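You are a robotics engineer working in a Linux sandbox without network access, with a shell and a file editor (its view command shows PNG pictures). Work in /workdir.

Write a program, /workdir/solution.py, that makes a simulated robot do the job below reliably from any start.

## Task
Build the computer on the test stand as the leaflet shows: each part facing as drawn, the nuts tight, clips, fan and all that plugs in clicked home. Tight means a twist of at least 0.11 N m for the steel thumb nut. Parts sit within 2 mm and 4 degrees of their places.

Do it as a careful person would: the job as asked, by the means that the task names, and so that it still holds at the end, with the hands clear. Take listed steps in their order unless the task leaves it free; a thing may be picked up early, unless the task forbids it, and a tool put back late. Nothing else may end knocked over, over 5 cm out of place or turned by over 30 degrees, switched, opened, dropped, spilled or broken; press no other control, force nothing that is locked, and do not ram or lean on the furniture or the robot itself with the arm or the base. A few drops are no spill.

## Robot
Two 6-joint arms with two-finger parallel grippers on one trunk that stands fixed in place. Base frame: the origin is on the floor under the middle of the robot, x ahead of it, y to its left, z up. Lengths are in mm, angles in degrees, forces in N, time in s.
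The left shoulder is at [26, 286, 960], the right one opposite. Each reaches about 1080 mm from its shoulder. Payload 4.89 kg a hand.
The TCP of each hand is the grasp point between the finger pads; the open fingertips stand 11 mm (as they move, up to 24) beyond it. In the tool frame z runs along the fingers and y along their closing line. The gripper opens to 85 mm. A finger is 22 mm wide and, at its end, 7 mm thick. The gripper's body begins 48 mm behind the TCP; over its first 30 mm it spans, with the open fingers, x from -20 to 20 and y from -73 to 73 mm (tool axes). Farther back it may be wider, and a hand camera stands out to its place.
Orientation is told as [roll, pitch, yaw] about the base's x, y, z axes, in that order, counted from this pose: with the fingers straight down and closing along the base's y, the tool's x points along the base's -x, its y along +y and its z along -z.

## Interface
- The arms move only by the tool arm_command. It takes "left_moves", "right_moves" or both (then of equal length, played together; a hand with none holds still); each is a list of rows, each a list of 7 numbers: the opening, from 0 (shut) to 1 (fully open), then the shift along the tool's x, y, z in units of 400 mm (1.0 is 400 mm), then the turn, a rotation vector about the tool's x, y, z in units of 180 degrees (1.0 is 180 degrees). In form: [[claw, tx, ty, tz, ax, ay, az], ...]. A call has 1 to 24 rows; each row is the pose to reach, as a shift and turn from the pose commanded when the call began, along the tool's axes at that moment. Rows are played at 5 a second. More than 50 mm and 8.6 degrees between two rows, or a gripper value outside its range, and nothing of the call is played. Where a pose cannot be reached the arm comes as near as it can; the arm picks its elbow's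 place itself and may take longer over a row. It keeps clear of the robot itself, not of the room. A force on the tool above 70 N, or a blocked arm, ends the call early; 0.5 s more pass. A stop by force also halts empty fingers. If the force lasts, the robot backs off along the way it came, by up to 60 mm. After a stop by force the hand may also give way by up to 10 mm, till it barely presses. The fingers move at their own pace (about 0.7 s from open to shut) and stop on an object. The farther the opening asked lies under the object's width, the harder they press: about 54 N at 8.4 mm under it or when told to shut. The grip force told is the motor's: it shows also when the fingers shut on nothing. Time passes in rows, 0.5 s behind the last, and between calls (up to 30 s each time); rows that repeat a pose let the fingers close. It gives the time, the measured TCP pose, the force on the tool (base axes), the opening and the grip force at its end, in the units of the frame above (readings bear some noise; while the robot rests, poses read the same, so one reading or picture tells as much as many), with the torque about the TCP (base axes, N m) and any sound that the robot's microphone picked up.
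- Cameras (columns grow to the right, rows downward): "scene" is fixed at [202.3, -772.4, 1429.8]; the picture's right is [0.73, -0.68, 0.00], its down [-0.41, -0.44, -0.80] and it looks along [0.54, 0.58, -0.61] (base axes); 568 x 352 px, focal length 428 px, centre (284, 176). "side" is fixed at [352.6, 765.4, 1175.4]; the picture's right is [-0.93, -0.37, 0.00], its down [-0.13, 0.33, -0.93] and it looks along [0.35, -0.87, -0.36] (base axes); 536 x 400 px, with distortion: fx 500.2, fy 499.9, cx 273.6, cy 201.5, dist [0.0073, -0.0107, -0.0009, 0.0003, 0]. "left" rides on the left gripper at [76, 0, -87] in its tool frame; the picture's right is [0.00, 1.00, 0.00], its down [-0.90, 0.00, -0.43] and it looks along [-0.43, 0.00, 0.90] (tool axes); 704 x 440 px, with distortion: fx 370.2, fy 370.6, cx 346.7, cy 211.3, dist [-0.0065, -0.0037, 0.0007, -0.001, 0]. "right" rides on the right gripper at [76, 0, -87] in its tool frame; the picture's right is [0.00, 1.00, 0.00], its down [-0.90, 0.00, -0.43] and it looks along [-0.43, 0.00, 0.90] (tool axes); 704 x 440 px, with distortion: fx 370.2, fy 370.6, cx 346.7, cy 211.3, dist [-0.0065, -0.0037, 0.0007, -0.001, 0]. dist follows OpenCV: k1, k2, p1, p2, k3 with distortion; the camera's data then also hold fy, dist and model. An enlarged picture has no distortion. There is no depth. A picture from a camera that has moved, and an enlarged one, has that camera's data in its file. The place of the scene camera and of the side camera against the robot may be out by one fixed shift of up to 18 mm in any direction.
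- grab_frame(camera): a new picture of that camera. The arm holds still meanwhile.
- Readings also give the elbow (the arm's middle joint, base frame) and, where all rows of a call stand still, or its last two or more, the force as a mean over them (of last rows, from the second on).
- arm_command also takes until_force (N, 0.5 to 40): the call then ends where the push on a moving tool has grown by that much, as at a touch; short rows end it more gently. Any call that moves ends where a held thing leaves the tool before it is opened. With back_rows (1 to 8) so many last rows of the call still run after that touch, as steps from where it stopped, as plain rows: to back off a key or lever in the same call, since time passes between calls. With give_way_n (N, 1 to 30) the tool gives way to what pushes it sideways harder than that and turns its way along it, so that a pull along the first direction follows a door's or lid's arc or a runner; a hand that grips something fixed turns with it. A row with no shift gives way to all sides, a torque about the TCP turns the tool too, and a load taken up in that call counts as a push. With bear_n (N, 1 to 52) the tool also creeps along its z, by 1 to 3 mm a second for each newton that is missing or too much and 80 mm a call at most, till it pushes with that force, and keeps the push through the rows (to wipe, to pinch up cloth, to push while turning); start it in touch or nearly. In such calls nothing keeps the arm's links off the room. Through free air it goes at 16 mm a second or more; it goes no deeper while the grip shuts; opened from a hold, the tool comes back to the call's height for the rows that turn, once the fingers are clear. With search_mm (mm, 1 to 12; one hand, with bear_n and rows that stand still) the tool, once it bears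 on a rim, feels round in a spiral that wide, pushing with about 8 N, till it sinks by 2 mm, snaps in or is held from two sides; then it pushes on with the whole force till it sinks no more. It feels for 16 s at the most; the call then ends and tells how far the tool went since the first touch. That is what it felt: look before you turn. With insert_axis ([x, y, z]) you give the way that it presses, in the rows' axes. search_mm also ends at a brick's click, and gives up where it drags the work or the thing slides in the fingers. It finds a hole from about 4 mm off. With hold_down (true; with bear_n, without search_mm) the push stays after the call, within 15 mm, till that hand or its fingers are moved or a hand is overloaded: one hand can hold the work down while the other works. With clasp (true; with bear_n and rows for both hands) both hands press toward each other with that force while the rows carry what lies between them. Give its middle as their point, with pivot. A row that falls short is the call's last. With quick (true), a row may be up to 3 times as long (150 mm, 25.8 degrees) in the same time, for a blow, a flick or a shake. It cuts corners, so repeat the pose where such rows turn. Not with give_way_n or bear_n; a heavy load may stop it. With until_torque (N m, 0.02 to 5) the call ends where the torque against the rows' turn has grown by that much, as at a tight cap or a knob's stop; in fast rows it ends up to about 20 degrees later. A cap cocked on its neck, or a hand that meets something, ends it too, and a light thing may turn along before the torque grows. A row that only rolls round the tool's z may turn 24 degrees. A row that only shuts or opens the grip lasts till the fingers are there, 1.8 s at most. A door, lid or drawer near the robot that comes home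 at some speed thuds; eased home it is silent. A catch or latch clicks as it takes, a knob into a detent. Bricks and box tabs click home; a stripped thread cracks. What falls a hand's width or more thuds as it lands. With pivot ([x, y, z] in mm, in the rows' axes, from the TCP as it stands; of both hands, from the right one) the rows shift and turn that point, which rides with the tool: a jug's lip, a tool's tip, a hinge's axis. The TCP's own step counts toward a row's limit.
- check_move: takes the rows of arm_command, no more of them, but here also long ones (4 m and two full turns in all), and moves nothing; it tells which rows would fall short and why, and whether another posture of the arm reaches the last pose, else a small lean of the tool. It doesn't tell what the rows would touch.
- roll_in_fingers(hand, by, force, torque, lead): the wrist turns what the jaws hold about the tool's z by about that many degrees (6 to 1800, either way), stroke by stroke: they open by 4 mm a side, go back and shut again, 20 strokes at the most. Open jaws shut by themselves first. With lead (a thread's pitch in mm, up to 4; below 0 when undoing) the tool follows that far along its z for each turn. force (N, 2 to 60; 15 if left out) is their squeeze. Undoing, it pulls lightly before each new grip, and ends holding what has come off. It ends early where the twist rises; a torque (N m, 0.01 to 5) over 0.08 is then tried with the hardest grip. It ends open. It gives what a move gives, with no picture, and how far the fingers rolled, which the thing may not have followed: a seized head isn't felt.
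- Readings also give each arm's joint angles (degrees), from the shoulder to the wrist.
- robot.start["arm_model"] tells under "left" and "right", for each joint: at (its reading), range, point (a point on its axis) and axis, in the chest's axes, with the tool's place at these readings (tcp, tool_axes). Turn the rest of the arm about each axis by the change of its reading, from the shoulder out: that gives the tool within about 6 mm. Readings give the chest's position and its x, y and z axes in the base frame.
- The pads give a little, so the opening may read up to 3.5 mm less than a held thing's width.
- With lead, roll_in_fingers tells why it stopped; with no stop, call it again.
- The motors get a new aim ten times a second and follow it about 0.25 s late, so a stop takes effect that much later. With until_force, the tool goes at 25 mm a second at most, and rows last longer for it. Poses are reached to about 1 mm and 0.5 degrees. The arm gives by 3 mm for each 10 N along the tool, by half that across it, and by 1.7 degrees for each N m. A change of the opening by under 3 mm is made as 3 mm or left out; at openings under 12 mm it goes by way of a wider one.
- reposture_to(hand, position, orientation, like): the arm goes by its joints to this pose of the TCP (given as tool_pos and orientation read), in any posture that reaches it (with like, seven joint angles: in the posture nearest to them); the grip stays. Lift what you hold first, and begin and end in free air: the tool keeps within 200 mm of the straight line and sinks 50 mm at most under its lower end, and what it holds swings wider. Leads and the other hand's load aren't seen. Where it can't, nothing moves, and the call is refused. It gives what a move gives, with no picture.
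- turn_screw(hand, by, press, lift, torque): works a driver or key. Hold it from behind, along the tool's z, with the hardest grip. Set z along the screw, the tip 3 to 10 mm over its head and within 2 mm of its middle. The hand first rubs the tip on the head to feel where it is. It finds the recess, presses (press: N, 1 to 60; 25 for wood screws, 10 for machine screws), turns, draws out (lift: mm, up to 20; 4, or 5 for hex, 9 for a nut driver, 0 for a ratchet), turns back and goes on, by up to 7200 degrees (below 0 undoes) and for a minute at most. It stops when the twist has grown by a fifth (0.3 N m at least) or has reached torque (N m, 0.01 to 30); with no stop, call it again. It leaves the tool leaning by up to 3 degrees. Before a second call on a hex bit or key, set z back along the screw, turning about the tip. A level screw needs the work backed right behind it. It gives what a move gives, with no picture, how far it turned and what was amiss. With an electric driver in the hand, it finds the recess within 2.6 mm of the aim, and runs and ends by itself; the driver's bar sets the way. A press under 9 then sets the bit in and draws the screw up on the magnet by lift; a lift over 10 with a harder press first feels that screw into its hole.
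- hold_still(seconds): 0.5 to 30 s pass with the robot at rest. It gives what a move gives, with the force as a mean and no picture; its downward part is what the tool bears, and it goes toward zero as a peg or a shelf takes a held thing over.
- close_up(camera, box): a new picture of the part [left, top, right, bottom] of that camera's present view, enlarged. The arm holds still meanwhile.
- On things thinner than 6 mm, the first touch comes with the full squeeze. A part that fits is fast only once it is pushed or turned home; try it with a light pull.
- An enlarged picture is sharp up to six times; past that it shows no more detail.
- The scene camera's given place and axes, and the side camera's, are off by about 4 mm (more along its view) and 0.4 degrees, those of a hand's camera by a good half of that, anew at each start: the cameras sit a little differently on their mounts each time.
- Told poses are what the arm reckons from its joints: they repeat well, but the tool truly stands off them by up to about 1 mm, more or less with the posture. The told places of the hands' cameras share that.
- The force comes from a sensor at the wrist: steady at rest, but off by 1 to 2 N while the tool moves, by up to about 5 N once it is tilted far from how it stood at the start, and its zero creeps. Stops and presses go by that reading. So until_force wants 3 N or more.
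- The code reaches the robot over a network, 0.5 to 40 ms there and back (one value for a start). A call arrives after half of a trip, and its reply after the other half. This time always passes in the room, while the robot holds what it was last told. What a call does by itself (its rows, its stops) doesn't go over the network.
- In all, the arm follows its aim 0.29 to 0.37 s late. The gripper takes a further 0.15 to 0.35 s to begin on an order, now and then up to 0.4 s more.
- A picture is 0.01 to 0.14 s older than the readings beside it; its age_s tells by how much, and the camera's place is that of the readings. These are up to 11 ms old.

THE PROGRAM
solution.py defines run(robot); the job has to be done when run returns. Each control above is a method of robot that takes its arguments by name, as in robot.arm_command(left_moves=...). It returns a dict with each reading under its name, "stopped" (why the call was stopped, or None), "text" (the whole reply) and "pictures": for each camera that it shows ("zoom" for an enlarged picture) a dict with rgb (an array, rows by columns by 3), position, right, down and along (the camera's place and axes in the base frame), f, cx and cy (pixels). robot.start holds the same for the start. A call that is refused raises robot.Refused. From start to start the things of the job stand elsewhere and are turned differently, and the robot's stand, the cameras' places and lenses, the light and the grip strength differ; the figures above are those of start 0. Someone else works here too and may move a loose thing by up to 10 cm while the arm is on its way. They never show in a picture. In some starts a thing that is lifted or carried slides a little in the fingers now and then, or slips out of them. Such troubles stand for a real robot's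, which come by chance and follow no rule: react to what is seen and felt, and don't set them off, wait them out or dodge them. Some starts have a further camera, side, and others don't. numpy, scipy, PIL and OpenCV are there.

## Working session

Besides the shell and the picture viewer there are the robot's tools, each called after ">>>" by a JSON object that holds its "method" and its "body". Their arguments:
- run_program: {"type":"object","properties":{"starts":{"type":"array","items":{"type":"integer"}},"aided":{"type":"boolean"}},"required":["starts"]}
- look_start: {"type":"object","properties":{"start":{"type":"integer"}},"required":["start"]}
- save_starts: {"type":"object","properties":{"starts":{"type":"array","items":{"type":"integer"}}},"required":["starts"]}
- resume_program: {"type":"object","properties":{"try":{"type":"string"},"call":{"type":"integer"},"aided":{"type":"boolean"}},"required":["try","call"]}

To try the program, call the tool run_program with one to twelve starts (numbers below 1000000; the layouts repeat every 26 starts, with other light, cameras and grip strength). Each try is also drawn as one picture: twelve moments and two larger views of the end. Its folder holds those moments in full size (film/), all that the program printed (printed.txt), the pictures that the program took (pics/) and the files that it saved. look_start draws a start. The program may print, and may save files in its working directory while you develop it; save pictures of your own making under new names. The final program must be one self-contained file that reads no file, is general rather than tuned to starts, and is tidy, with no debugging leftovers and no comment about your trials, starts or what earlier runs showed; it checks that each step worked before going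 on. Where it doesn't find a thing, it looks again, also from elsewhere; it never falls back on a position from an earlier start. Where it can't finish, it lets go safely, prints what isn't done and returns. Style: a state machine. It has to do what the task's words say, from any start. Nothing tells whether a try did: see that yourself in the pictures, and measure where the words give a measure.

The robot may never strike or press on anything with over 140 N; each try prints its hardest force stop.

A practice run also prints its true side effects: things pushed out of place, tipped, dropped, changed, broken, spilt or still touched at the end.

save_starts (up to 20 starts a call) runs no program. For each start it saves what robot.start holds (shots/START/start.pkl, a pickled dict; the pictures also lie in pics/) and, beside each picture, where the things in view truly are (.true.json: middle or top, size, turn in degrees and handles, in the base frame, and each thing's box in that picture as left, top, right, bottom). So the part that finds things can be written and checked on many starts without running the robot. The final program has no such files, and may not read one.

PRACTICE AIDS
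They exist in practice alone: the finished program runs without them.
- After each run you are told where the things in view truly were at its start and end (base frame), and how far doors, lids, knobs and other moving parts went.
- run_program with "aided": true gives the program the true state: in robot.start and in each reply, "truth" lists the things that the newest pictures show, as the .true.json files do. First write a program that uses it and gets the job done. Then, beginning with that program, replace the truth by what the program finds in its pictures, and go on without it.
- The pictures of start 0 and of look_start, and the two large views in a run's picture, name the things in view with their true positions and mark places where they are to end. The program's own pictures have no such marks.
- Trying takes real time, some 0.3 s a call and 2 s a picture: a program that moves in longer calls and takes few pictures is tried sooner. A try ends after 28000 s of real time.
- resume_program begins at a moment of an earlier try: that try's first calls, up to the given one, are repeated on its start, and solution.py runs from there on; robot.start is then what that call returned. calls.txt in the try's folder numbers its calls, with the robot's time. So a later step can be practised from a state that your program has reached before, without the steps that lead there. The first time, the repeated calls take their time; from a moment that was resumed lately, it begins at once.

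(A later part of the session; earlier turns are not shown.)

```bash
cd /workdir && cat src/o_hands.py
```

```text
# ----------------------------------------------------------------------------
# Handling: picking up, laying down, passing over, fitting, pressing and tightening.
# ----------------------------------------------------------------------------

TOUCH, WIGGLE = 4.0, 1.3
THREAD_START = 4.3
THREAD_TURN = 2150.0
NUT_OPENING = NUT_WIDTH + 5
SNUG, TIGHT = 0.12, 0.3


class Push:
    """A hand that bears down on a point of a part, on its way to a goal."""

    def __init__(self, arm, goal, point):
        self.arm, self.goal, self.point = arm, goal, point
        self.snaps, self.centre = arm.snaps, vec(0, 0, 0)

    @property
    def clicked(self):
        return self.arm.snaps > self.snaps

    @property
    def height(self):
        return self.arm.pose[2, 3] - self.goal[2, 3]

    def _aim(self, force):
        offset = self.centre + self.height * EZ
        return self.arm.bearing(shifted(self.goal, offset), self.point + offset, -force * EZ)

    def bear(self, forces, low, wiggle=0.0):
        """Push with growing forces, each for as long as the part sinks, till a click or till it is low enough."""
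        ring = wiggle * direction(np.arange(0, 360, 45))
        for force in forces:
            before = np.inf
            while low < self.height < before - 1.2 and not self.clicked:
                before, aim = self.height, self._aim(force)
                if self.arm.play([aim, *shifted(aim, ring[:8 * bool(wiggle)]), aim, aim]) and not self.clicked:
                    raise Trouble("the push was stopped")

    def seek(self, headings):
        """Slide the part outward along headings, under a light push, till it sinks.  Tells whether it is in a hole."""
        start, held = self.height, 0
        for angle in headings:
            aim = self._aim(7)
            self.arm.follow([aim] * 2)
            self.arm.play(shifted(aim, direction(angle) * vec(1, 2, 3, 4, 4)[:, None]), until_force=8)
            place = (self.arm.pose[:3, 3] - self.goal[:3, 3]) * (1, 1, 0)
            if self.height < start - 0.9 or self.clicked:
                self.centre = place
                return True
            held += length(place - self.centre) < 1.6
            if held == 4:
                return True
        return False

    def ease(self):
        self.arm.follow([self._aim(0.5)] * 2)


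class Crew(Lookout):
    """Handles the parts.  Each skill checks its outcome and raises Trouble where that is wrong."""

    @property
    def holder(self):
        return next((arm for arm in self.arms if arm.grasp), None)

    def widest(self, tool, grasp, margins=(14, 10, 7)):
        """The widest useful opening for which there is room round a grasp and on the way to it."""
        tools = backed(tool, vec(0, 8, 18, 30)[:, None])
        obstacles = Boxes.joined([self.scene.obstacles([grasp.thing]), Boxes.at(grasp.thing.kind.shape.hull, tool @ grasp.hold)])
        roomy = (margin for margin in margins if Boxes.at(finger_spans(grasp.width + margin), tools, 0).gaps(obstacles, 1)[0] > 0.8)
        return min(grasp.width + next(roomy, 4.5), FULL_OPENING)

    def _close_in(self, arm, tool, grasp):
        """Feel the way from before a thing to its grasp and shut the fingers; they draw back again if that fails."""
        opening = arm.asked
        arm.settle(backed(tool, APPROACH - 10))
        short = 0.0
        if arm.feel(tool, 6):
            short = (tool[:3, 3] - arm.pose[:3, 3]) @ tool[:3, 2]
            arm.follow([backed(arm.pose, 0.8)] * 2)
        if short < 2.5:
            arm.set_opening(0)
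            if arm.grips(grasp.width, grasp.exact):
                return
        arm.let_go(opening)
        raise Trouble("the fingers met something on their way" if short >= 2.5 else "the fingers did not shut on the part as planned")

    def pick(self, way):
        arm, grasp, thing = way.arm, way.grasp, way.grasp.thing
        kind, placed = thing.kind, way.tool @ grasp.hold
        trust = 0.7 ** len(thing.failed_grasps)
        thing.failed_grasps.append(way.tool)
        self.travel(arm, backed(way.tool, APPROACH), self.widest(way.tool, grasp))
        views, others = [arm.look(thing.centre, kind.shape.radius + 14)], self.scene.occluders(kind, placed, thing)
        fit = fit_shape(kind.shape, placed, views, 2.5, (placed, stiffness(0.8, 0.8)), others)
        if fit.count > 25 and judge(kind, fit.pose, views, others) < 0.45 * trust * min(thing.score, 0.8):
            raise Trouble(f"the {kind.name} is no longer where it was")
        self._close_in(arm, fit.pose @ inverse(grasp.hold), grasp)
        arm.grasp, thing.held, thing.pose = grasp, True, fit.pose
        arm.draw_back(EZ, LIFT)
        if not arm.grips(grasp.width, grasp.exact):
            raise Trouble(f"the {kind.name} did not come along")
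        thing.failed_grasps.pop()

    def still_holds(self, arm):
        """Whether a hand has its thing; the opening tells, but for thin things, which have to be seen."""
        grasp, kind = arm.grasp, arm.grasp.thing.kind
        if arm.opening > 1.5 or grasp.width > 7:
            return arm.opening > 1.5
        views = [arm.look(apply(arm.held_pose, kind.shape.centre), kind.shape.radius + 10)]
        return self._fit_held(arm.pose, grasp, views, ())[0] > POSSIBLE

    def put_down(self, way):
        arm, thing = way.arm, way.grasp.thing
        self.travel(arm, shifted(way.tool, 18 * EZ))
        if arm.feel(shifted(way.tool, -8 * EZ), TOUCH):
            arm.follow([shifted(arm.pose, 0.7 * EZ)] * 2)
        thing.failed_grasps = []
        arm.let_go(self.widest(arm.pose, way.grasp))

    def lay_off(self, arm):
        """Get rid of a held thing: on a free spot, or else gently on whatever is under it."""
        try:
            way = self.planner.way_down(arm, arm.grasp, arm.grasp.thing.pose)
            if way:
                self.put_down(way)
        finally:
            if arm.grasp:
                arm.feel(shifted(arm.aim, (self.scene.level - arm.aim[2, 3]) * EZ), TOUCH)
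                arm.let_go(min(arm.opening + 12, FULL_OPENING))

    @staticmethod
    def _fit_held(tool, grasp, views, others):
        """Fit a held thing to views, nearby first and then as if it had slid.  Gives (score, pose)."""
        kind, start = grasp.thing.kind, tool @ grasp.hold
        results = []
        for reach, shift, turn in ((3, (1.5, 0.5, 1.5), (1.5, 3, 1.5)), (10, (6, 0.7, 6), (3, 12, 3))):
            placed = fit_shape(kind.shape, start, views, reach, (start, stiffness(shift, turn, tool)), others, budget=350).pose
            results.append((judge(kind, placed, views, others) * (0.93 if results else 1), placed))
            if results[0][0] > 0.7:
                break
        return max(results, key=lambda result: result[0])

    def pass_over(self, way):
        """Bring a held thing to a meeting place, where the other hand takes it."""
        taker, giver, thing = way.arm, self.other(way.arm), way.grasp.thing
        shape, giving = thing.kind.shape, giver.grasp
        self.travel(giver, way.tool @ way.grasp.hold @ inverse(giving.hold))
        self.travel(taker, backed(way.tool, APPROACH + 10), self.widest(way.tool, way.grasp))
        views = [arm.look(apply(giver.held_pose, shape.centre), shape.radius + 14) for arm in (taker, giver)]
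        views[0].blockers += giver.hand()
        score, placed = self._fit_held(giver.pose, giving, views, ())
        if score < POSSIBLE:
            raise Trouble(f"the {thing.kind.name} is not in the hand as it should be")
        shift, turn = distance(placed, giver.held_pose)
        giving.hold = inverse(giver.pose) @ placed
        if shift > 5 or turn > 7:
            raise Trouble(f"the {thing.kind.name} has slid in the fingers")
        placed = fit_shape(shape, placed, views[:1], 2, (placed, stiffness(0.8, 0.5))).pose
        self._close_in(taker, placed @ inverse(way.grasp.hold), way.grasp)
        giver.grasp, taker.grasp = None, way.grasp
        giver.let_go(self.widest(giver.pose, giving))
        if not taker.grips(way.grasp.width):
            raise Trouble(f"the {thing.kind.name} was lost between the hands")

    def _measure(self, arm, base, seat):
        """See a held part over its seat with both cameras and correct its hold.  Gives the seat as this arm reckons it."""
        grasp, kind, watcher = arm.grasp, arm.grasp.thing.kind, self.other(arm)
        point = (seat[:3, 3] + apply(arm.held_pose, kind.shape.centre)) / 2
        half = max(48, 0.9 * kind.shape.radius)
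        views = [arm.look(point, half)]
        held = [(kind.shape, arm.held_pose)]
        targets = np.vstack([apply(arm.held_pose, kind.shape.corners[::2] * 0.8), seat[:3, 3] + kind.entry * EZ])
        own_side, near_side = heading(views[0].position - point), heading(watcher.kinematics.base - point)
        sides = sorted((own_side + 90, own_side - 90), key=lambda side: abs(wrap(side - near_side)))
        for side in [near_side - 40, near_side + 40] if kind is BOARD else [near_side + np.clip(wrap(sides[0] - near_side), -50, 50)]:
            view = self.observe(watcher, point, half, (52, side, 200 + kind.shape.radius), targets)
            if view:
                view.blockers += arm.hand()
                views.append(view)
        self.park(watcher)
        corrections = [self.register(view, base, seat[:3, 3], held) for view in views]
        tool, others = corrections[0] @ arm.pose, self.scene.occluders(kind, arm.held_pose)
        score, placed = self._fit_held(tool, grasp, views, others)
        if score < POSSIBLE:
            raise Trouble(f"the {kind.name} is not in the hand as it should be")
        rivals = [(judge(kind, rival, views, others), rival) for rival in look_alikes(kind, placed)]
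        placed = max([(1.2 * score, placed)] + rivals, key=lambda result: result[0])[1]
        grasp.hold = inverse(tool) @ placed
        return inverse(corrections[0]) @ seat

    def insert(self, way, base):
        """Bring a held part into its seat and let it go.  Tells whether it clicked."""
        arm, grasp, kind = way.arm, way.grasp, way.grasp.thing.kind
        self.travel(arm, shifted(way.tool, (kind.entry + HOVER + 6) * EZ))
        expected, seat = grasp.hold, way.tool @ grasp.hold
        seat = self._measure(arm, base, seat)
        shift, turn = distance(expected, grasp.hold)
        if turn > 12 or ((shift > 2.5 or turn > 4) and not self.planner.way_in(arm, grasp, seat)):
            raise Trouble(f"the {kind.name} has slid in the fingers")
        if kind.turns == ROUND:
            seat = pose(seat[:3, 3], rot_between(arm.held_pose[:3, 2], seat[:3, 2]) @ arm.held_pose[:3, :3])
        goal = shifted(seat, THREAD_START * (kind is NUT) * EZ) @ inverse(grasp.hold)
        arm.settle(shifted(seat @ inverse(grasp.hold), (kind.entry + 3) * EZ))
        push, low = Push(arm, goal, seat[:3, 3]), -3 if kind.clicks else 0.7
        arm.feel(shifted(goal, -4 * EZ), TOUCH, 3)
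        push.bear((9, 14), low, WIGGLE)
        found = push.clicked or push.height < (2.6 if kind.clicks else 1.4)
        if not found and push.seek(heading(seat[:3, 0]) + vec(0, 180, 90, 270, 45, 225, 135, 315)):
            push.bear((9, 14), low, WIGGLE)
            found = push.height < (5.8 if kind.clicks else 2.2)
        if kind.clicks and (found or push.height < 5.4):
            push.bear((22, 30, 37, 43, 48), max(push.height - 5, low))
        push.ease()
        if not (found or push.clicked):
            raise Trouble(f"the {kind.name} stands {push.height:.1f} mm over its seat")
        arm.let_go(self.widest(arm.pose, grasp, (10, 7)))
        return push.clicked

    def seat_error(self, thing, base, arm=None):
        """How a part stands off its seat: (sideways, height, turn); seen from where an arm is, or else from two sides."""
        kind, seat = thing.kind, thing.pose
        views = [arm.look(thing.centre, max(48, 0.9 * kind.shape.radius))] if arm else self.close_views(thing)
        for view in views:
            self.register(view, base, seat[:3, 3])
        others = self.scene.occluders(kind, seat, thing)
        prior = seat, stiffness((0.5, 0.5, 3) if arm else 3, (2, 2, 1.5) if arm else 5)
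        placed = fit_shape(kind.shape, seat, views, 5, prior, others).pose
        if judge(kind, placed, views, others) < 0.3:
            return np.inf, np.inf, np.inf
        shift = placed[:3, 3] - seat[:3, 3]
        return length(shift[:2]), shift[2], angle_between(placed[:3, 2], seat[:3, 2]) if kind.turns == ROUND else distance(placed, seat)[1]

    def _come_over(self, arm, tool, opening, thing, base):
        """Bring a hand over a fitted part.  Gives what has to be done to poses there for this arm's reckoning."""
        self.travel(arm, shifted(tool, 14 * EZ), opening)
        return inverse(self.register(arm.look(thing.centre, 55), base, thing.pose[:3, 3]))

    def press(self, thing, base):
        """Press a part home with shut fingertips.  Tells whether it clicked."""
        way = self.planner.way_to_press(thing)
        if not way:
            raise Trouble(f"no fingertip gets at the {thing.kind.name}")
        arm = way.arm
        correction = self._come_over(arm, way.tool, 0, thing, base)
        goal = correction @ way.tool
        arm.settle(shifted(goal, 11 * EZ))
        push = Push(arm, goal, apply(correction @ thing.pose, EZ * thing.kind.shape.high[2]))
        if arm.feel(shifted(goal, -5 * EZ), TOUCH, 3):
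            push.bear((15, 27, 38, 47, 55) if thing.kind.clicks else (10,), -3)
            push.ease()
        arm.draw_back(EZ, 20)
        return push.clicked

    def tighten(self, nut, base):
        """Turn a nut down its stud, stroke by stroke, until it withstands a firm twist.  Gives the way that did it."""
        cost, tool, stroke, arm = min(((*self.planner.strokes(arm, nut), arm) for arm in self.arms), key=lambda arc: arc[0])
        if not np.isfinite(cost):
            raise Trouble("no hand can turn the nut")
        centre = apply(self._come_over(arm, tool, NUT_OPENING, nut, base), nut.pose[:3, 3])
        tool = shifted(tool, centre - nut.pose[:3, 3])
        step = 22.5 if angle_between(tool[:3, 2], -EZ) < 0.1 else 7.5

        def arc(start, end, step):
            angles = np.linspace(start, end, math.ceil(abs(end - start) / step) + 1)
            return [turned(tool, EZ, -angle, centre) for angle in angles]

        def grip_anew(opening):
            angle = (heading(tool[:3, 1]) - heading(arm.aim[:3, 1]) + 45) % 360 - 45
            back = [arm.aim] + arc(angle, 0, step)
            arm.follow(back + [tool] * 3, [NUT_OPENING] * (len(back) + 1) + [opening] * 2)
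            if not arm.grips(NUT_WIDTH - 1):
                raise Trouble("the nut is not on its stud")
            if max(distance(arm.pose, arm.aim)) > 2:
                arm.aim = arm.pose

        arm.settle(shifted(tool, 14 * EZ))
        try:
            if arm.feel(tool, 6) and arm.pose[2, 3] > tool[2, 3] + 2.5:
                raise Trouble("the fingers met something beside the nut")
            for _ in range(math.ceil(1.3 * THREAD_TURN / (stroke - 10))):
                grip_anew(NUT_WIDTH - 3.5)
                if arm.play(arc(0, stroke, step), until_torque=SNUG):
                    grip_anew(0)
                    if arm.play(arc(0, min(stroke, 60), 3), until_torque=TIGHT):
                        return Way(cost, arm, tool, None)
            raise Trouble("the nut does not get tight")
        finally:
            arm.aim = arm.pose
            arm.let_go(NUT_OPENING)
```

```bash
cd /workdir && cat src/m_plan.py
```

```text
# ----------------------------------------------------------------------------
# Planning: which hand takes a part, how, and by what way it comes to its seat.
# ----------------------------------------------------------------------------

MOST_TILT = 66.0
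FINGER_GAP, GRAZING_GAP, BODY_GAP = 0.6, -0.4, 4.0
HOVER, LIFT = 5.0, 35.0
AWKWARD, DEAD_END = 26.0, 120.0
NUT_WIDTH = 16.0
TURNS = Rotation.random(900, random_state=1).as_matrix()


def fingertip_heights(tools, widths):
    """How high the lowest corner of the fingertips stands at each tool pose."""
    x, y, z, height = np.moveaxis(tools[..., 2, :], -1, 0)
    return height + z * fingertip_reach(widths) - 11 * np.abs(x) - (widths / 2 + 9) * np.abs(y)


class Site:
    """Poses at which one hand may take a part or let it go, with what each grasp costs at each of them.

    Reach is worked out for all grasps at once, room only for those that come into question.
    """

    def __init__(self, arm, grasps, poses, obstacles, floor, lift, retreat, gap=FINGER_GAP):
        self.arm, self.grasps, self.obstacles, self.retreat, self.gap = arm, grasps, obstacles, retreat, gap
        self.tools = poses @ grasps.tools[:, None]
        tilts = angle_between(self.tools[..., :3, 2], -EZ)
        usable = (tilts < MOST_TILT) & (fingertip_heights(self.tools, grasps.widths[:, None]) > floor + gap)
        tools = self.tools[usable]
        ease = np.min([arm.kinematics.ease(t) for t in (tools, shifted(tools, EZ * lift), backed(tools, retreat))], 0)
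        self.costs = np.full(tilts.shape, np.inf)
        self.costs[usable] = np.where(ease > JOINT_MARGIN, (tilts[usable] / 25) ** 2 + 12 / np.maximum(ease, 1), np.inf)
        self.checked = np.zeros(len(tilts), bool)

    def check(self, rows):
        """Add what lack of room costs these grasps."""
        rows = rows[~self.checked[rows]]
        self.checked[rows] = True
        for width in np.unique(self.grasps.widths[rows]):
            alike = rows[self.grasps.widths[rows] == width]
            row, column = np.nonzero(np.isfinite(self.costs[alike]))
            if len(row):
                self.costs[alike[row], column] += self._room_costs(self.tools[alike[row], column], width)

    def _room_costs(self, tools, width):
        costs = np.full(len(tools), np.inf)
        narrow = Boxes.at(finger_spans(width + 4, width), tools).gaps(self.obstacles, 3)
        fits = narrow > self.gap
        if fits.any():
            tools, narrow, roomy = tools[fits], narrow[fits], min(width + 13, FULL_OPENING)
            wide = Boxes.at(finger_spans(roomy), tools).gaps(self.obstacles, 1)
            body = Boxes.joined([Boxes.at(body_spans(roomy), tools)] + [
                link_boxes(self.arm.kinematics, self.arm.kinematics.solve(t)) for t in (tools, backed(tools, self.retreat))])
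            body = body.gaps(self.obstacles, 12)
            cramped = 4 / np.maximum(narrow, 0.8) + 8 * np.maximum(0.8 - narrow, 0) + 1.5 * (wide < 0.5)
            costs[fits] = np.where(body > BODY_GAP, cramped + 12 / np.maximum(body, 1), np.inf)
        return costs

    def tool(self, row):
        return self.tools[row, self.costs[row].argmin()]


def cheapest_grasps(sites, count=1, limit=np.inf):
    """The cheapest grasps that fit at all the sites, one of each group, as (cost, row)."""
    grasps, checked = sites[0].grasps, np.zeros(len(sites[0].checked), bool)
    chunk = max(24, 240 // max(site.costs.shape[1] for site in sites))
    while True:
        totals = grasps.costs + sum(site.costs.min(1) for site in sites)
        order = np.argsort(totals)[:np.sum(totals < limit)]
        sure = order[checked[order]]
        leaders = sure[np.sort(np.unique(grasps.groups[sure], return_index=True)[1])][:count]
        bound = totals[leaders[-1]] if len(leaders) == count else limit
        rows = order[~checked[order] & (totals[order] + 2.3 * len(sites) < bound)][:chunk]
        if not len(rows):
            return [(totals[row], row) for row in leaders]
        checked[rows] = True
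        for site in sites:
            site.check(rows)
            rows = rows[np.isfinite(site.costs[rows].min(1))]


class Way:
    """A hand's way to a part or with it: the tool's pose at its end, the grasp, and what all that follows costs."""

    def __init__(self, cost, arm, tool, grasp, seats=False):
        self.cost, self.arm, self.tool, self.grasp, self.seats = cost, arm, tool, grasp, seats


def cheapest(ways):
    return min((way for way in ways if way), key=lambda way: way.cost, default=None)


class Planner:
    """Finds ways in a scene."""

    def __init__(self, scene, arms):
        self.scene, self.arms = scene, arms

    def other(self, arm):
        return self.arms[arm is self.arms[0]]

    def pick_site(self, arm, thing, placed=None, rough=None):
        """Each grasp's cost at a thing where it lies, or at another place; what failed on it before costs more."""
        poses = thing.pose[None] if rough else thing.kind.equals(thing.pose if placed is None else placed)
        site = Site(arm, rough or thing.kind.grasps, poses, self.scene.obstacles([thing]), self.scene.level, LIFT, APPROACH,
                    GRAZING_GAP if rough else FINGER_GAP)
        for tool in thing.failed_grasps:
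            shift, turn = distance(site.tools, tool)
            site.costs += 5 * np.exp(-(shift / 8) ** 2 - (turn / 25) ** 2)
        return site

    def seat_site(self, arm, thing, seat, grasps, gap=FINGER_GAP):
        kind, rise = thing.kind, thing.kind.entry + HOVER + 8
        return Site(arm, grasps, shifted(seat, kind.drop * EZ) @ kind.symmetries, self.scene.obstacles([thing]),
                    seat[2, 3] - 45, rise - kind.drop, rise, gap)

    @staticmethod
    def _way(cost, site, row, thing):
        grasps = site.grasps
        return Way(cost, site.arm, site.tool(row), Grasp(thing, inverse(grasps.tools[row]), grasps.widths[row], grasps.exact))

    def _direct(self, picks, seats, thing):
        best = None
        for pick in sorted(picks, key=lambda site: site.costs.min()):
            for cost, row in cheapest_grasps([pick, seats[pick.arm]], limit=best.cost if best else np.inf):
                best = self._way(cost, pick, row, thing)
        return best

    def _way_aside(self, thing, rough):
        picks = [self.pick_site(arm, thing, rough=rough) for arm in self.arms]
        ways = [self._way(cost, site, row, thing) for site in picks for cost, row in cheapest_grasps([site], 10)]
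        return next((way for way in sorted(ways, key=lambda way: way.cost) if self.way_down(way.arm, way.grasp, way.tool @ way.grasp.hold)), None)

    def way_aside(self, thing):
        """The best way to take a thing up in order to lay it on a free spot; by a rough pinch if need be."""
        way = self._way_aside(thing, None)
        rough = thing.kind is not BOARD and not (way and way.cost < AWKWARD) and rough_grasps(thing.kind.shape, thing.pose)
        return cheapest([way, rough and self._way_aside(thing, rough)])

    def way_to_seat(self, thing, seat):
        """The best way to take a thing up so that it reaches its seat, directly or by way of the other hand."""
        picks = [self.pick_site(arm, thing) for arm in self.arms]
        seats = {arm: self.seat_site(arm, thing, seat, thing.kind.grasps) for arm in self.arms}
        best = self._direct(picks, seats, thing)
        if thing.kind is BOARD or (best and best.cost < AWKWARD):
            return best
        for pick in picks:
            givers = cheapest_grasps([pick], 70)
            takers = self._takers(seats[self.other(pick.arm)], thing) if givers else []
            for cost, row in givers:
                if not takers or (best and cost + takers[0][0] + 4 > best.cost):
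                    break
                way = self._way(cost, pick, row, thing)
                meeting = self._handover(pick.arm, way.grasp, takers, best.cost - cost if best else np.inf)
                if meeting:
                    way.cost += meeting.cost
                    best = cheapest([best, way])
        return best

    def way_on(self, arm, seat):
        """Where a held thing goes next on its way to a seat: into it, to the other hand, or down for a better grasp."""
        grasp = arm.grasp
        passable = grasp.exact and grasp.thing.kind is not BOARD
        way = self.way_in(arm, grasp, seat) if grasp.exact else None
        if passable and not (way and way.cost < AWKWARD):
            way = cheapest([way, self.way_over(arm, seat)])
        way = way or self.way_down(arm, grasp, grasp.thing.pose, seat)
        if passable and not (way and way.cost < DEAD_END):
            return self.way_over(arm, seat, and_back=True) or way
        return way

    def way_in(self, arm, grasp, seat):
        """The tool's pose at the seat for a grasp that is had already."""
        site = self.seat_site(arm, grasp.thing, seat, Grasps.single(inverse(grasp.hold), grasp.width), GRAZING_GAP)
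        return cheapest(Way(cost, arm, shifted(site.tool(0), -grasp.thing.kind.drop * EZ), grasp, True) for cost, _ in cheapest_grasps([site]))

    def _ways_down(self, arm, grasp, up):
        """For each yaw the best way to a free spot, as (way, the thing's pose there); fingers that stand out let it fall a little."""
        thing = grasp.thing
        spots, costs = self.scene.free_spots(thing, up, [user.kinematics.base for user in self.arms])
        if not len(spots):
            return []
        grounds = np.min(spots[:, 2, :3] @ thing.kind.shape.vertices.T, axis=1) + spots[:, 2, 3]
        falls = np.maximum(grounds + 0.3 - fingertip_heights(spots @ inverse(grasp.hold), grasp.width), 0)
        site = Site(arm, Grasps.single(inverse(grasp.hold), grasp.width), shifted(spots, falls[:, None] * EZ),
                    self.scene.obstacles([thing]), self.scene.level, 20, 20, GRAZING_GAP)
        site.check(np.arange(1))
        costs = np.where(falls < 15, site.costs[0] + costs + falls, np.inf)
        best = costs.reshape(-1, SPOT_YAWS).argmin(0) * SPOT_YAWS + np.arange(SPOT_YAWS)
        return [(Way(costs[k], arm, site.tools[0, k], grasp), spots[k]) for k in best if np.isfinite(costs[k])]

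    def way_down(self, arm, grasp, lain, seat=None):
        """The way to a free spot where a held thing will lie as it has lain, and from which it best gets to a seat.

        A nut that stood on its rim is let go leaning, so that it falls flat.
        """
        thing, up = grasp.thing, grasp.thing.kind.side_up(lain)
        ups = [up, lain[2, :3]] if grasp.exact and angle_between(up, lain[2, :3]) > 8 else [lain[2, :3], up]
        if thing.kind is NUT and abs(up[2]) < 0.5:
            ups, seat = [unit(up + 1.3 * EZ), unit(up - 1.3 * EZ)] + ups, None
        ways = next(filter(None, (self._ways_down(arm, grasp, side) for side in ups)), [])
        if seat is not None:
            seats = {user: self.seat_site(user, thing, seat, thing.kind.grasps) for user in self.arms}
            for way, spot in ways:
                picks = [self.pick_site(user, thing, spot) for user in self.arms]
                onward = self._direct(picks, seats, thing)
                way.cost += min(onward.cost, 60) if onward else DEAD_END + self._unhandiness(picks, spot, seat, thing)
        return cheapest(way for way, _ in ways)

    @staticmethod
    def _unhandiness(picks, placed, seat, thing):
        """For a thing with no direct way to its seat: how hard it is to take up, or for the board, how far it has yet to turn."""
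        if thing.kind is BOARD:
            return distance(placed, seat)[1] / 4
        return min([cost for site in picks for cost, _ in cheapest_grasps([site])] + [DEAD_END])

    def way_over(self, giver, seat, and_back=False):
        """The other hand's way to take over what the giver holds, to fit it or to give it back in a better grasp.

        The way's tool pose fixes where the two hands meet.
        """
        thing = giver.grasp.thing
        takers = self._takers(self.seat_site(giver if and_back else self.other(giver), thing, seat, thing.kind.grasps), thing)
        return self._handover(giver, giver.grasp, self._go_betweens(takers, thing) if and_back and takers else takers)

    def _go_betweens(self, takers, thing):
        """Grasps from which one of the takers can take over, in the takers' form."""
        grasps = thing.kind.grasps
        order = np.argsort(grasps.costs)
        rows = order[np.unique(grasps.groups[order], return_index=True)[1]]
        tools, widths = grasps.tools[rows], grasps.widths[rows]
        onward = [cost + self._crowding(Grasp(thing, inverse(tool), width), tools, widths) for cost, tool, width in takers[:24:3]]
        return list(zip(grasps.costs[rows] + np.min(onward, 0), tools, widths))

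    @staticmethod
    def _crowding(grasp, tools, widths):
        """What nearness to a hand in a grasp costs a second hand at tool poses in the thing's frame."""
        opened, costs = min(grasp.width + 14, FULL_OPENING), np.zeros(len(tools))
        first = Boxes.at(finger_spans(opened, grasp.width) + body_spans(opened), inverse(grasp.hold))
        for width in np.unique(widths):
            alike = widths == width
            gaps = Boxes.at(finger_spans(width + 14, width) + body_spans(width + 14), tools[alike]).gaps(first, 12)
            costs[alike] = np.where(gaps > 2.2, 16 / np.maximum(gaps, 1), np.inf)
        return costs

    @staticmethod
    def _takers(site, thing):
        """Grasps that fit at a seat, as (cost, tool in the thing's frame, width), the cheapest first."""
        return [(cost, like @ site.grasps.tools[row], site.grasps.widths[row])
                for cost, row in cheapest_grasps([site], 240 // len(thing.kind.symmetries)) for like in thing.kind.symmetries]

    def _handover(self, giver, grasp, takers, limit=np.inf):
        if not takers:
            return None
        costs, tools, widths = map(np.array, zip(*takers))
        costs += self._crowding(grasp, tools, widths)
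        for k in np.argsort(costs)[:4]:
            if costs[k] + 3 < limit:
                taking = Grasp(grasp.thing, inverse(tools[k]), widths[k])
                for cost, meeting in self._meeting(giver, grasp, taking):
                    return Way(costs[k] + cost, self.other(giver), meeting @ tools[k], taking)
        return None

    def _meeting(self, giver, giving, taking):
        """Yields (cost, pose of the thing) for places over the bench at which both hands can hold it."""
        taker, shape = self.other(giver), giving.thing.kind.shape
        hands = ((giver, inverse(giving.hold)), (taker, inverse(taking.hold)))
        tilts = np.array([angle_between(TURNS @ tool[:3, 2], -EZ) for _, tool in hands])
        turns = np.argsort(tilts.max(0))[:160]
        places, place_costs = self.scene.meeting_places()
        poses = pose(places[:, None] - TURNS[turns] @ shape.centre, TURNS[turns]).reshape(-1, 4, 4)
        ease = np.min([arm.kinematics.ease(backed(poses @ tool, way)) for arm, tool in hands for way in (0, APPROACH + 10)], 0)
        costs = (place_costs[:, None] + (tilts.max(0)[turns] / 50) ** 2).ravel() + 25 / np.maximum(ease, 1)
        usable = np.flatnonzero(ease > 8)
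        usable = usable[np.argsort(costs[usable])][:60]
        if not len(usable):
            return
        obstacles = self.scene.obstacles([giving.thing])
        postures = [arm.kinematics.solve(poses[usable] @ tool) for arm, tool in hands]
        gaps = np.minimum(giver.boxes(postures[0], giving.width + 14, giving).gaps(obstacles, 25),
                          taker.boxes(postures[1], taking.width + 14).gaps(obstacles, 25))
        for k in np.flatnonzero(gaps > 20):
            links = [link_boxes(arm.kinematics, q[k:k + 1]) for (arm, _), q in zip(hands, postures)]
            if min(links[0].gaps(taker.boxes(postures[1][k], 40), 25)[0], links[1].gaps(giver.boxes(postures[0][k], 40), 25)[0]) > 20:
                yield costs[usable[k]], poses[usable[k]]

    def _leaning_site(self, arm, thing, point, width, leans, sides, heights, count):
        """A site for fingertips over a point of a fitted thing, leaning and shifted along their width, at many yaws."""
        tools, costs = [], []
        for lean, side, height in itertools.product(leans, sides, heights):
            turn = rot(EY, lean) @ FINGERS_DOWN
            tips = vec(side + 5 * turn[0, 2], 0, height + 11 * abs(turn[2, 0]))
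            tools.append(pose(tips - turn[:, 2] * fingertip_reach(width), turn))
            costs.append((side / 4) ** 2 + height / 2 + (lean / 20) ** 2)
        rows = np.arange(len(tools))
        grasps = Grasps(np.array(tools), np.full(len(rows), width), np.array(costs), rows)
        site = Site(arm, grasps, pose(point, yaws(count)), self.scene.obstacles([thing]), point[2] - 1, 14, 14)
        for chunk in np.array_split(rows, math.ceil(len(rows) / 5)):
            site.check(chunk)
        return site

    def way_to_press(self, thing):
        """The best pose of shut fingers on the top of a thing that sits in its seat."""
        top = apply(thing.pose, EZ * thing.kind.shape.high[2])
        sites = [self._leaning_site(arm, thing, top, 0.0, range(-30, 31, 5), [0], [0], 24) for arm in self.arms]
        return cheapest(Way(cost, site.arm, site.tool(row), None) for site in sites for cost, row in cheapest_grasps([site]))

    def strokes(self, arm, nut):
        """The best arc over which a hand can turn a nut on its stud: (cost, tool at the arc's start, degrees)."""
        arcs = []
        for choices in (([0], [0], [2]), (range(-30, 31, 5), (-6, -3, 0, 3, 6), (2, 4.5))):
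            site = self._leaning_site(arm, nut, nut.pose[:3, 3], NUT_WIDTH, *choices, 72)
            for stroke in (30, 45, 90, 135, 180, 270):
                worst = np.max([np.roll(site.costs, k, 1) for k in range(stroke // 5 + 1)], 0) + site.grasps.costs[:, None]
                arcs.append((worst.min() + 300 / stroke, site.tools.reshape(-1, 4, 4)[worst.argmin()], stroke))
            if min(arc[0] for arc in arcs) < 12:
                break
        return min(arcs, key=lambda arc: arc[0])
```

```bash
cd /workdir && cat src/j_arm.py src/g_kinds.py
```

```text
# ----------------------------------------------------------------------------
# One arm with its hand and camera.
# ----------------------------------------------------------------------------

FULL_OPENING = 85.0
JOINT_MARGIN = 3.0
ROWS_A_CALL = 24
APPROACH = 40.0


class Trouble(Exception):
    """A step did not work; the state machine looks again and tries anew."""


def camera_pose(picture):
    axes = np.column_stack([picture["right"], picture["down"], picture["along"]])
    return pose(picture["position"], Rotation.from_matrix(axes).as_matrix())


class Grasp:
    """How a hand holds a thing: the thing's pose in the tool's frame, and the width between the pads."""

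    def __init__(self, thing, hold, width, exact=True):
        self.thing, self.hold, self.width, self.exact = thing, hold, width, exact


class Arm:
    """Keeps the commanded pose (aim), the last readings, the camera's calibration and the hand's grasp."""

    def __init__(self, robot, name):
        start = robot.start
        self.robot, self.name = robot, name
        self.kinematics = Kinematics(start["arm_model"][name], pose(start["chest position"], np.array(start["chest axes"]).T))
        self._read(start)
        self.aim, self.asked = self.pose, min(self.opening, FULL_OPENING)
        picture = start["pictures"][name]
        self.told_mount = self.mount = inverse(self.pose) @ camera_pose(picture)
        self.focal, self.centre = picture["f"], vec(picture["cx"], picture["cy"])
        self.size = vec(*picture["rgb"].shape[1::-1])
        self.gain = np.ones(3, np.float32)
        self.grasp = None
        self.snaps = 0

    def _read(self, reply):
        angles = Rotation.from_euler("xyz", reply[self.name + "_orientation"], degrees=True)
        self.pose = pose(reply[self.name + "_tool_pos"], angles.as_matrix() @ FINGERS_DOWN)
        self.force = vec(*reply[self.name + "_ft_force"])
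        self.opening = reply[self.name + "_opening"]

    @property
    def posture(self):
        return self.kinematics.solve(self.aim)

    @property
    def held_pose(self):
        return self.pose @ self.grasp.hold

    def reaches(self, tools):
        return self.kinematics.ease(tools) >= JOINT_MARGIN

    def boxes(self, postures, opening, grasp=None):
        """Boxes round arm, hand and what a grasp holds, tagged by posture."""
        postures = np.reshape(postures, (-1, 6))
        tools = self.kinematics.forward(postures)
        groups = [link_boxes(self.kinematics, postures), Boxes.at(finger_spans(opening) + body_spans(opening), tools)]
        return Boxes.joined(groups + ([Boxes.at(grasp.thing.kind.shape.hull, tools @ grasp.hold)] if grasp else []))

    def fingers(self):
        """The fingers as they stand, as bodies that may hide things."""
        return [(pad_shape(self.opening), self.pose), (finger_shape(self.opening), self.pose)]

    def hand(self):
        """The same with knuckles and palm, as the other camera sees them."""
        return self.fingers() + [(Shape([box(*spans, FINGER_GREY) for spans in body_spans(self.opening)[:3]]), self.pose)]

    def play(self, poses, openings=None, **options):
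        """Go through poses, one a row, with one opening for all or one for each.  Gives the reason of a stop."""
        openings = np.clip(np.broadcast_to(self.asked if openings is None else openings, len(poses)), 0, FULL_OPENING)
        for first in range(0, len(poses), ROWS_A_CALL):
            piece = slice(first, first + ROWS_A_CALL)
            steps = inverse(self.aim) @ np.array(poses[piece])
            turns = Rotation.from_matrix(steps[:, :3, :3]).as_rotvec(degrees=True)
            rows = np.column_stack([openings[piece] / FULL_OPENING, steps[:, :3, 3] / 400, turns / 180])
            reply = self.robot.arm_command(**{self.name + "_moves": rows.tolist()}, **options)
            self._read(reply)
            self.asked = float(openings[piece][-1])
            self.snaps += "snap" in reply["text"] or "click" in reply["text"]
            if reply["stopped"]:
                self.aim = self._aim_at_stop(reply["stopped"], [self.aim, *poses[piece]])
                return reply["stopped"]
            last = poses[piece][-1]
            self.aim = pose(last[:3, 3], rot_from_vector(rot_vector(last)))
        return None

    def _aim_at_stop(self, reason, poses):
        """The commanded pose after a stop: the measured one, or as far along the row's line as the tool got."""
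        row = re.search(r"row (\d+).*row's line", reason)
        for end in range(int(row[1]) if row else 0, 0, -1):
            way = poses[end][:3, 3] - poses[end - 1][:3, 3]
            if length(way) > 0.1:
                aim = shifted(poses[end], unit(way) * ((self.pose[:3, 3] - poses[end][:3, 3]) @ unit(way)))
                return aim if max(distance(aim, self.pose)) < 1 else self.pose
        return self.pose

    def follow(self, poses, openings=None):
        """Go through poses where nothing should stop the arm."""
        stop = self.play(poses, openings)
        if stop:
            raise Trouble(f"the {self.name} arm was stopped: {stop}")

    def arrive(self, poses, openings=None):
        """Go through poses in free air and come to rest at the last."""
        openings = np.broadcast_to(self.asked if openings is None else openings, len(poses))
        self.follow(list(poses) + [poses[-1]] * 2, np.r_[openings, openings[-1], openings[-1]])
        shift, turn = distance(self.pose, self.aim)
        if shift > 0.75 or turn > 0.45:
            self.aim = self.pose
        if shift > 6 or turn > 4:
            raise Trouble(f"the {self.name} arm fell short")

    def go(self, goal, step=15.0, opening=None):
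        """Go straight to a pose."""
        self.arrive(line_of_poses(self.aim, goal, step, 6), opening)

    def settle(self, goal):
        """Go straight to a pose, as exactly as the arm's steps allow."""
        for _ in range(3):
            self.go(goal, 10)
            if self.aim is not self.pose:
                break

    def feel(self, goal, force, step=4.0):
        """Go straight toward a pose until the push has grown by a force.  Tells whether it touched."""
        return self.play(line_of_poses(self.aim, goal, step, 2) + [goal], until_force=force) is not None

    def set_opening(self, opening):
        self.follow([self.aim] * 4, opening)

    def grips(self, width, exact=True):
        """Whether the fingers stand as they would on a thing of that width; one that lay askew may have turned."""
        return (width if exact else 0.7 * width) - 5 < self.opening < width + 2.5

    def let_go(self, opening):
        """Open the fingers and draw them back."""
        if self.grasp:
            thing = self.grasp.thing
            thing.pose, thing.held, thing.exact, self.grasp = self.held_pose, False, False, None
        self.set_opening(opening)
        self.draw_back(-self.aim[:3, 2], APPROACH)

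    def draw_back(self, way, most):
        """Go along a direction by up to so many mm, as far as the arm reaches."""
        steps = shifted(self.aim, way * np.arange(1.0, most + 1)[:, None])
        reached = np.logical_and.accumulate(self.kinematics.ease(steps) > 1)
        if reached.any():
            goal = steps[reached][-1]
            first = blend(self.aim, goal, 0.1)
            self.follow([first] + line_of_poses(first, goal, 8, 6) + [goal] * 2)

    def bearing(self, tool, point, force):
        """The aim with which the arm, giving at wrist and shoulder, stays at a pose while it bears on a point with a force."""
        along, shoulder = tool[:3, 2], self.kinematics.base
        at_wrist, at_shoulder = (np.cross(point - pivot, force) / 1000 for pivot in (tool[:3, 3], shoulder))
        aim = pose(tool[:3, 3] + 0.145 * (force + along * (force @ along)), rot_from_vector(1.7 * at_wrist) @ tool[:3, :3])
        return turned(aim, unit(at_shoulder), 0.023 * length(at_shoulder), shoulder)

    def look(self, point=None, half=None):
        """An undistorted picture: the whole view, or enlarged to about half (mm) above and below a point."""
        low, extent = vec(0, 0), self.size
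        if half is not None:
            local = apply(inverse(self.pose @ self.mount), point)
            depth = max(local[2], 30.0)
            extent = self.size * float(np.clip(2 * self.focal * half / depth / self.size[1], 1 / 6, 1))
            low = np.clip(self.centre + self.focal * local[:2] / depth - extent / 2, 0, self.size - extent)
        corners = [int(round(v)) for v in (*low, *(low + extent))]
        picture = self.robot.close_up(camera=self.name, box=corners)["pictures"]["zoom"]
        self.pose = camera_pose(picture) @ inverse(self.told_mount)
        view = View(picture["rgb"], picture["f"], (picture["cx"], picture["cy"]), self.pose @ self.mount, self.gain)
        view.tool, view.blockers = self.pose, self.fingers()
        return view


# ----------------------------------------------------------------------------
# Kinds of things: how they lie, how they can be held, and where they go.
# ----------------------------------------------------------------------------

ROUND = 12
BITES = np.array([2.2, 3.2, 4.5, 5.8, 7.2, 8.6, 10.5, 13.0, 16.0, 20.0, 25.0])
SIDE_STEPS = np.array([-34.0, -26, -19, -13, -8, -5, -2.5, 0, 2.5, 5, 8, 13, 19, 26, 34])


class Grasps:
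    """Tool poses in a part's frame, each with the width held, a cost and the number of its group of likes.

    Exact grasps lay the pads flat on two faces, so that the part keeps its pose as they shut.
    """

    def __init__(self, tools, widths, costs, groups, exact=True):
        self.tools, self.widths, self.costs, self.groups, self.exact = tools, widths, costs, groups, exact

    @staticmethod
    def single(tool, width):
        return Grasps(tool[None], vec(width), vec(0), np.zeros(1, int))

    @staticmethod
    def either_way(rows, exact=True):
        """From rows of (tool, width, cost, what makes it like others), with the hand either way round."""
        groups = {}
        rows = [(tool @ spin, width, cost, groups.setdefault((like, flip), len(groups)))
                for tool, width, cost, like in rows for flip, spin in enumerate(pose(rotation=yaws(2)))]
        return Grasps(*map(np.array, zip(*rows)), exact) if rows else None


def rough_grasps(shape, placed):
    """Pinches across a thing as it lies, with level pads that may stand askew to its sides; or None."""
    points, middle = apply(placed, shape.wire), apply(placed, shape.centre)
    low, high = points[:, 2].min(), points[:, 2].max()
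    sides = [heading(axis) for axis in placed[:3, :3].T if abs(axis[2]) < 0.8]
    shifts = [shift for shift in (0, 5, -5, 11, -11, 18, -18, 28, -28, 40, -40) if abs(shift) < 0.8 * shape.radius]
    rows = []
    for side, skew, lean in itertools.product(sides, (0, 8, -8, 16, -16, 24, -24), range(-50, 51, 10)):
        axes = rot(EZ, side + skew + 90) @ rot(EY, lean) @ FINGERS_DOWN
        for shift, height in itertools.product(shifts, {low + 1.2, max(low + 1.2, high - 7), max(low + 1.2, high - 14)}):
            tips = middle * (1, 1, 0) + shift * direction(side + skew + 90) + EZ * (height + 11 * abs(axes[2, 0]))
            local = (points - tips) @ axes
            maybe, surely = (local[(np.abs(local[:, 0]) < half) & (local[:, 2] < depth)] for half, depth in ((12, 0.5), (9, -2)))
            if len(surely) < 8:
                continue
            ends = surely[:, 1].min(), surely[:, 1].max()
            contacts = np.array([surely[np.abs(surely[:, 1] - end) < 0.8].mean(0) for end in ends])
            width, doubt = np.ptp(maybe[:, 1]), np.ptp(maybe[:, 1]) - np.ptp(ends)
            slant = length((contacts[1] - contacts[0]) * (1, 0, 1)) / max(np.ptp(ends), 1)
            lever = length((tips + axes @ contacts.mean(0) - middle)[:2])
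            if 8 < width < 78 and doubt < 5 and slant < 0.45:
                tool = pose(tips + axes @ (0, maybe[:, 1].min() + width / 2, -fingertip_reach(width)), axes)
                cost = 6 + abs(skew) / 6 + doubt + 6 * slant + lever / 8 + 8 / -contacts[:, 2].max()
                rows.append((inverse(placed) @ tool, 2.0 * math.ceil(width / 2), cost, (side, skew, lean)))
    return Grasps.either_way(rows, exact=False)


class Grip:
    """Two opposite faces of a part: a box, and the axis along which the fingers close on it.

    spare is a span along z that the fingers leave free for the other hand.
    """

    def __init__(self, axis, xs, ys, zs, cost=0.0, spare=None):
        self.index, self.spans, self.cost = "xyz".index(axis), np.array([xs, ys, zs], float), cost
        self.spare = [(square(40), square(40), spare)] if spare else []
        self.width = float(np.ptp(self.spans[self.index]))

    def _face_points(self):
        marks = [np.linspace(low, high, 1 if k == self.index else max(2, int((high - low) / 1.5) + 1))
                 for k, (low, high) in enumerate(self.spans)]
        points = np.array(list(itertools.product(*marks)))
        points[:, self.index] = self.spans[self.index].mean()
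        return points

    def placements(self, shape, heavy):
        """Ways to lay the pads on the faces, as rows of Grasps without the group's number."""
        closing, middle, points = np.eye(3)[self.index], self.spans.mean(1), self._face_points()
        for angle in range(0, 360, 10):
            axes = frame_zy(rot(closing, angle) @ np.roll(closing, 1), closing)
            across, _, along = ((points - middle) @ axes).T
            for side in SIDE_STEPS:
                under = np.abs(across - side) < 9.5
                if not under.any():
                    continue
                tips = along[under].min() + BITES
                touch = under & (along < tips[:, None] - 0.3)
                share = touch / touch.sum(1, keepdims=True)
                contacts = share @ points
                spread = np.sqrt(np.maximum(share @ length(points) ** 2 - length(contacts) ** 2, 0.1))
                lever = length((contacts - shape.centre) * (1 - closing))
                costs = (self.cost + 12 / BITES + 10 / spread + ((share @ across - side) / 5) ** 2
                         + lever / (8 if heavy else 25) + 0.1 * np.maximum(tips - along[under].max() - 7, 0))
                for k in np.flatnonzero((costs < 14) & (tips < along[under].max() + 12)):
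                    place = middle + axes @ (side, 0, tips[k] - fingertip_reach(self.width))
                    yield pose(place, axes), costs[k], (angle, round(side / 9))

    def room(self, shape, tools):
        """Whether the hand at each tool pose touches the part nowhere but on the two faces."""
        spans = finger_spans(self.width + 5, self.width + 0.7) + body_spans(self.width + 0.7)[:3]
        return Boxes.at(spans, tools).gaps(Boxes.at(list(shape.hull) + self.spare, np.eye(4)), 0.1) > 0


class Kind:
    """What is known of a kind of thing.

    turns is its symmetry about z; ups are the sides that usually lie up, and other_ups those that may after a fall;
    cell is the grain, in mm, at which it is searched; faint makes up for edges that hardly show;
    entry is how deep it goes into its seat, and drop how far short of that the fingers may let it go.
    """

    def __init__(self, name, shape, grips=(), count=1, turns=1, ups=(EZ,), other_ups=(), cell=2, faint=1.0,
                 entry=6.0, clicks=True, drop=0.0):
        self.name, self.shape, self.grips, self.count, self.turns = name, shape, grips, count, turns
        self.ups, self.other_ups, self.cell, self.faint = ups, other_ups, cell, faint
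        self.entry, self.clicks, self.drop = entry, clicks, drop
        self.symmetries = pose(rotation=yaws(turns))

    def grasps(self):
        rows = []
        for number, grip in enumerate(self.grips):
            found = list(grip.placements(self.shape, heavy=self.shape.radius > 100))
            fitting = itertools.compress(found, grip.room(self.shape, np.array([tool for tool, _, _ in found])))
            rows += [(tool, grip.width, cost, (number, like)) for tool, cost, like in fitting]
        return Grasps.either_way(rows)

    def side_up(self, placed):
        """The direction, in its own frame, that is up once the thing has settled from a pose."""
        if self.turns == ROUND and abs(placed[2, 2]) < 0.7:
            return unit(placed[2, :3] * (1, 1, 0))
        return max(self.ups + self.other_ups + (-EZ,) * (self.turns == ROUND), key=lambda side: placed[2, :3] @ side)

    def likelihood(self, placed):
        """Less than 1 for a side up that is rare."""
        if self is NUT:
            return 1.0 if abs(placed[2, 2]) > 0.6 else 0.6
        return 1.0 if self.turns == ROUND or max(placed[2, :3] @ up for up in self.ups) > 0.64 else 0.8

    def equals(self, placed):
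        """All poses that mean the same; a round thing is first rolled so that its y axis is level."""
        if self.turns == ROUND and abs(placed[2, 2]) < 0.97:
            placed = pose(placed[:3, 3], frame_zy(placed[:3, 2], np.cross(EZ, placed[:3, 2])))
        if self is NUT and placed[2, 2] < 0.5:
            flipped = placed @ pose(2 * self.shape.centre, rot(EY, 180))
            return np.concatenate([side @ self.symmetries for side in (placed, flipped) if side[2, 2] > -0.5])
        return placed @ self.symmetries


def card_kind(name, shape, plug, thickness_grips):
    ends, top = (shape.low[0], shape.high[0]), shape.high[2] - 0.2
    grips = thickness_grips + [Grip("z", square(plug), square(2), (0, top), 1.5)]
    if ends[1] - ends[0] < 78:
        grips.append(Grip("x", ends, square(2), (6.1, top), 0.5))
    return Kind(name, shape, grips, ups=(EY, EZ), other_ups=(-EY,))


BOARD = Kind("mainboard", board_shape(), [Grip(axis, about(25, 22.1), about(-13, 22), (3, 17.2)) for axis in "xy"],
             cell=4, entry=10.1, clicks=False)
NUT = Kind("thumb nut", nut_shape(), [Grip("y", square(3), square(16), (0, 10)), Grip("z", square(12), square(12), (0, 10), 4)],
           count=4, turns=ROUND, other_ups=(EX,), cell=1, entry=7.7, clicks=False, drop=3.5)
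PROCESSOR = Kind("processor", processor_shape(), [Grip("x", square(37.5), square(33), (0, 2.4)),
                                                  Grip("y", square(33), square(37.5), (0, 2.4)),
                                                  Grip("x", square(33.1), square(33), (1.7, 4.6), 3),
                                                  Grip("y", square(33), square(33.1), (1.7, 4.6), 3)],
                 other_ups=(-EZ,), faint=1.7, entry=3.5, clicks=False, drop=1.5)
STICK = Kind("storage stick", stick_shape(), [Grip("y", square(80), square(22.1), (0, 9.7)),
                                              Grip("x", square(80), square(22.1), (0, 6.9), 4)],
             other_ups=(-EZ, EY, -EY), entry=3.6)
COOLER = Kind("cooler", cooler_shape(), [Grip("y", square(58), square(58.1), (3, 32)),
                                         Grip("x", square(58.1), square(58), (6.7, 32), 0.5)],
              turns=2, other_ups=(-EZ, EY), entry=16.0, clicks=False)
CLIP = Kind("cooler clip", clip_shape(), [Grip("y", square(1), square(13), (0, 33)), Grip("z", square(8), square(8), (0, 34), 3)],
            count=2, turns=ROUND, ups=(EX,), other_ups=(EZ, -EZ), entry=12.9)
FAN = Kind("fan", fan_shape(), [Grip("y", square(50), square(50.1), (0, 15))], turns=4, other_ups=(-EZ, EX), entry=4.1)
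MEMORY = Kind("memory module", memory_shape(), [Grip("x", square(6.35), square(133), (5.9, 31)),
                                                Grip("z", square(2), square(133), (0, 31), 3)],
              count=2, other_ups=(EX, -EX), faint=2.0, entry=15.5)
POWER = Kind("power module", power_shape(), [Grip("y", (-4, 2), square(52.2), (6.1, 38)),
                                             Grip("x", (-3.1, 4.95), square(44), (15, 35)),
                                             Grip("z", (-3.1, -1.1), square(50), (0, 38), 2)],
             ups=(EX,), other_ups=(-EX, EZ))
NETWORK = card_kind("network card", network_shape(), 26, [Grip("y", (-33, 35), square(2), (33.6, 43.5)),
                                                          Grip("y", (-14, 35), (-2.6, 1), (10, 43.5), 1.5)])
GRAPHICS = card_kind("graphics card", graphics_shape(), 80, [Grip("y", (-55, 56), (-5.1, 1), (10, 53.2)),
                                                             Grip("y", (-13, 29), (-12, 1), (10, 51.6))])
DIAGNOSTIC = card_kind("diagnostic card", diagnostic_shape(), 40, [Grip("y", (-33, -1), square(2), (10, 39.5)),
                                                                   Grip("y", (0, 26), (-5, 1), (17.7, 35.4))])
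BEEPER = Kind("beeper", beeper_shape(), [Grip("y", square(1), square(12.5), (6.1, 17.4)),
                                         Grip("y", square(1), square(12.5), (6.1, 8.7), -4, spare=(10.5, 18)),
                                         Grip("y", square(1), square(12.5), (12.7, 17.4), -3, spare=(0, 12.7)),
                                         Grip("z", square(4), square(4), (0, 17.4), 3)],
              turns=ROUND, ups=(EX,), other_ups=(EZ, -EZ), cell=1)
CELL = Kind("coin cell", cell_shape(), [Grip("y", square(16), square(4.4), (11, 29)),
                                        Grip("x", square(20.8), square(4), (16, 23.4), 2)],
            other_ups=(EY, -EY), cell=1, faint=1.4)

STAND = Kind("test stand", stand_shape(), cell=4)
RACK = Kind("rack", rack_shape(), cell=4)
BLOCK = Kind("block", block_shape(), cell=4)
REST = Kind("board rest", rest_shape(), turns=2, cell=4)
PEDESTAL = Kind("pedestal", pedestal_shape(), turns=4)
LEAFLET = Kind("leaflet", leaflet_shape())

FIXTURES = [RACK, BLOCK, REST]
PARTS = [BOARD, GRAPHICS, NETWORK, DIAGNOSTIC, COOLER, FAN, MEMORY, POWER, STICK, PROCESSOR, CLIP, CELL, BEEPER, NUT]
LEAFLET_BY_STAND = pose((-5, 122, 0), rot(EX, 59.6))

# The leaflet's steps, each with its seat: the mainboard's in the stand's frame, all others in the board's.
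STEPS = [(kind, pose((*place, height))) for kind, places, height in (
    (BOARD, [(0, 0)], 18 + BOARD_THICKNESS), (NUT, BOARD_HOLES, 0.0), (PROCESSOR, [PROCESSOR_AT], 3.9), (STICK, [STICK_AT], 1.8),
    (COOLER, [PROCESSOR_AT], 8.95), (CLIP, STUDS_AT, 15.05), (FAN, [PROCESSOR_AT], 41.0), (MEMORY, MEMORY_AT, 0.6),
    (POWER, [POWER_AT], 0.6), (NETWORK, [NETWORK_AT], 0.6), (GRAPHICS, [GRAPHICS_AT], 0.6), (DIAGNOSTIC, [DIAGNOSTIC_AT], 0.6),
    (BEEPER, [BEEPER_AT], 0.6), (CELL, [CELL_AT], 0.8)) for place in places]
```

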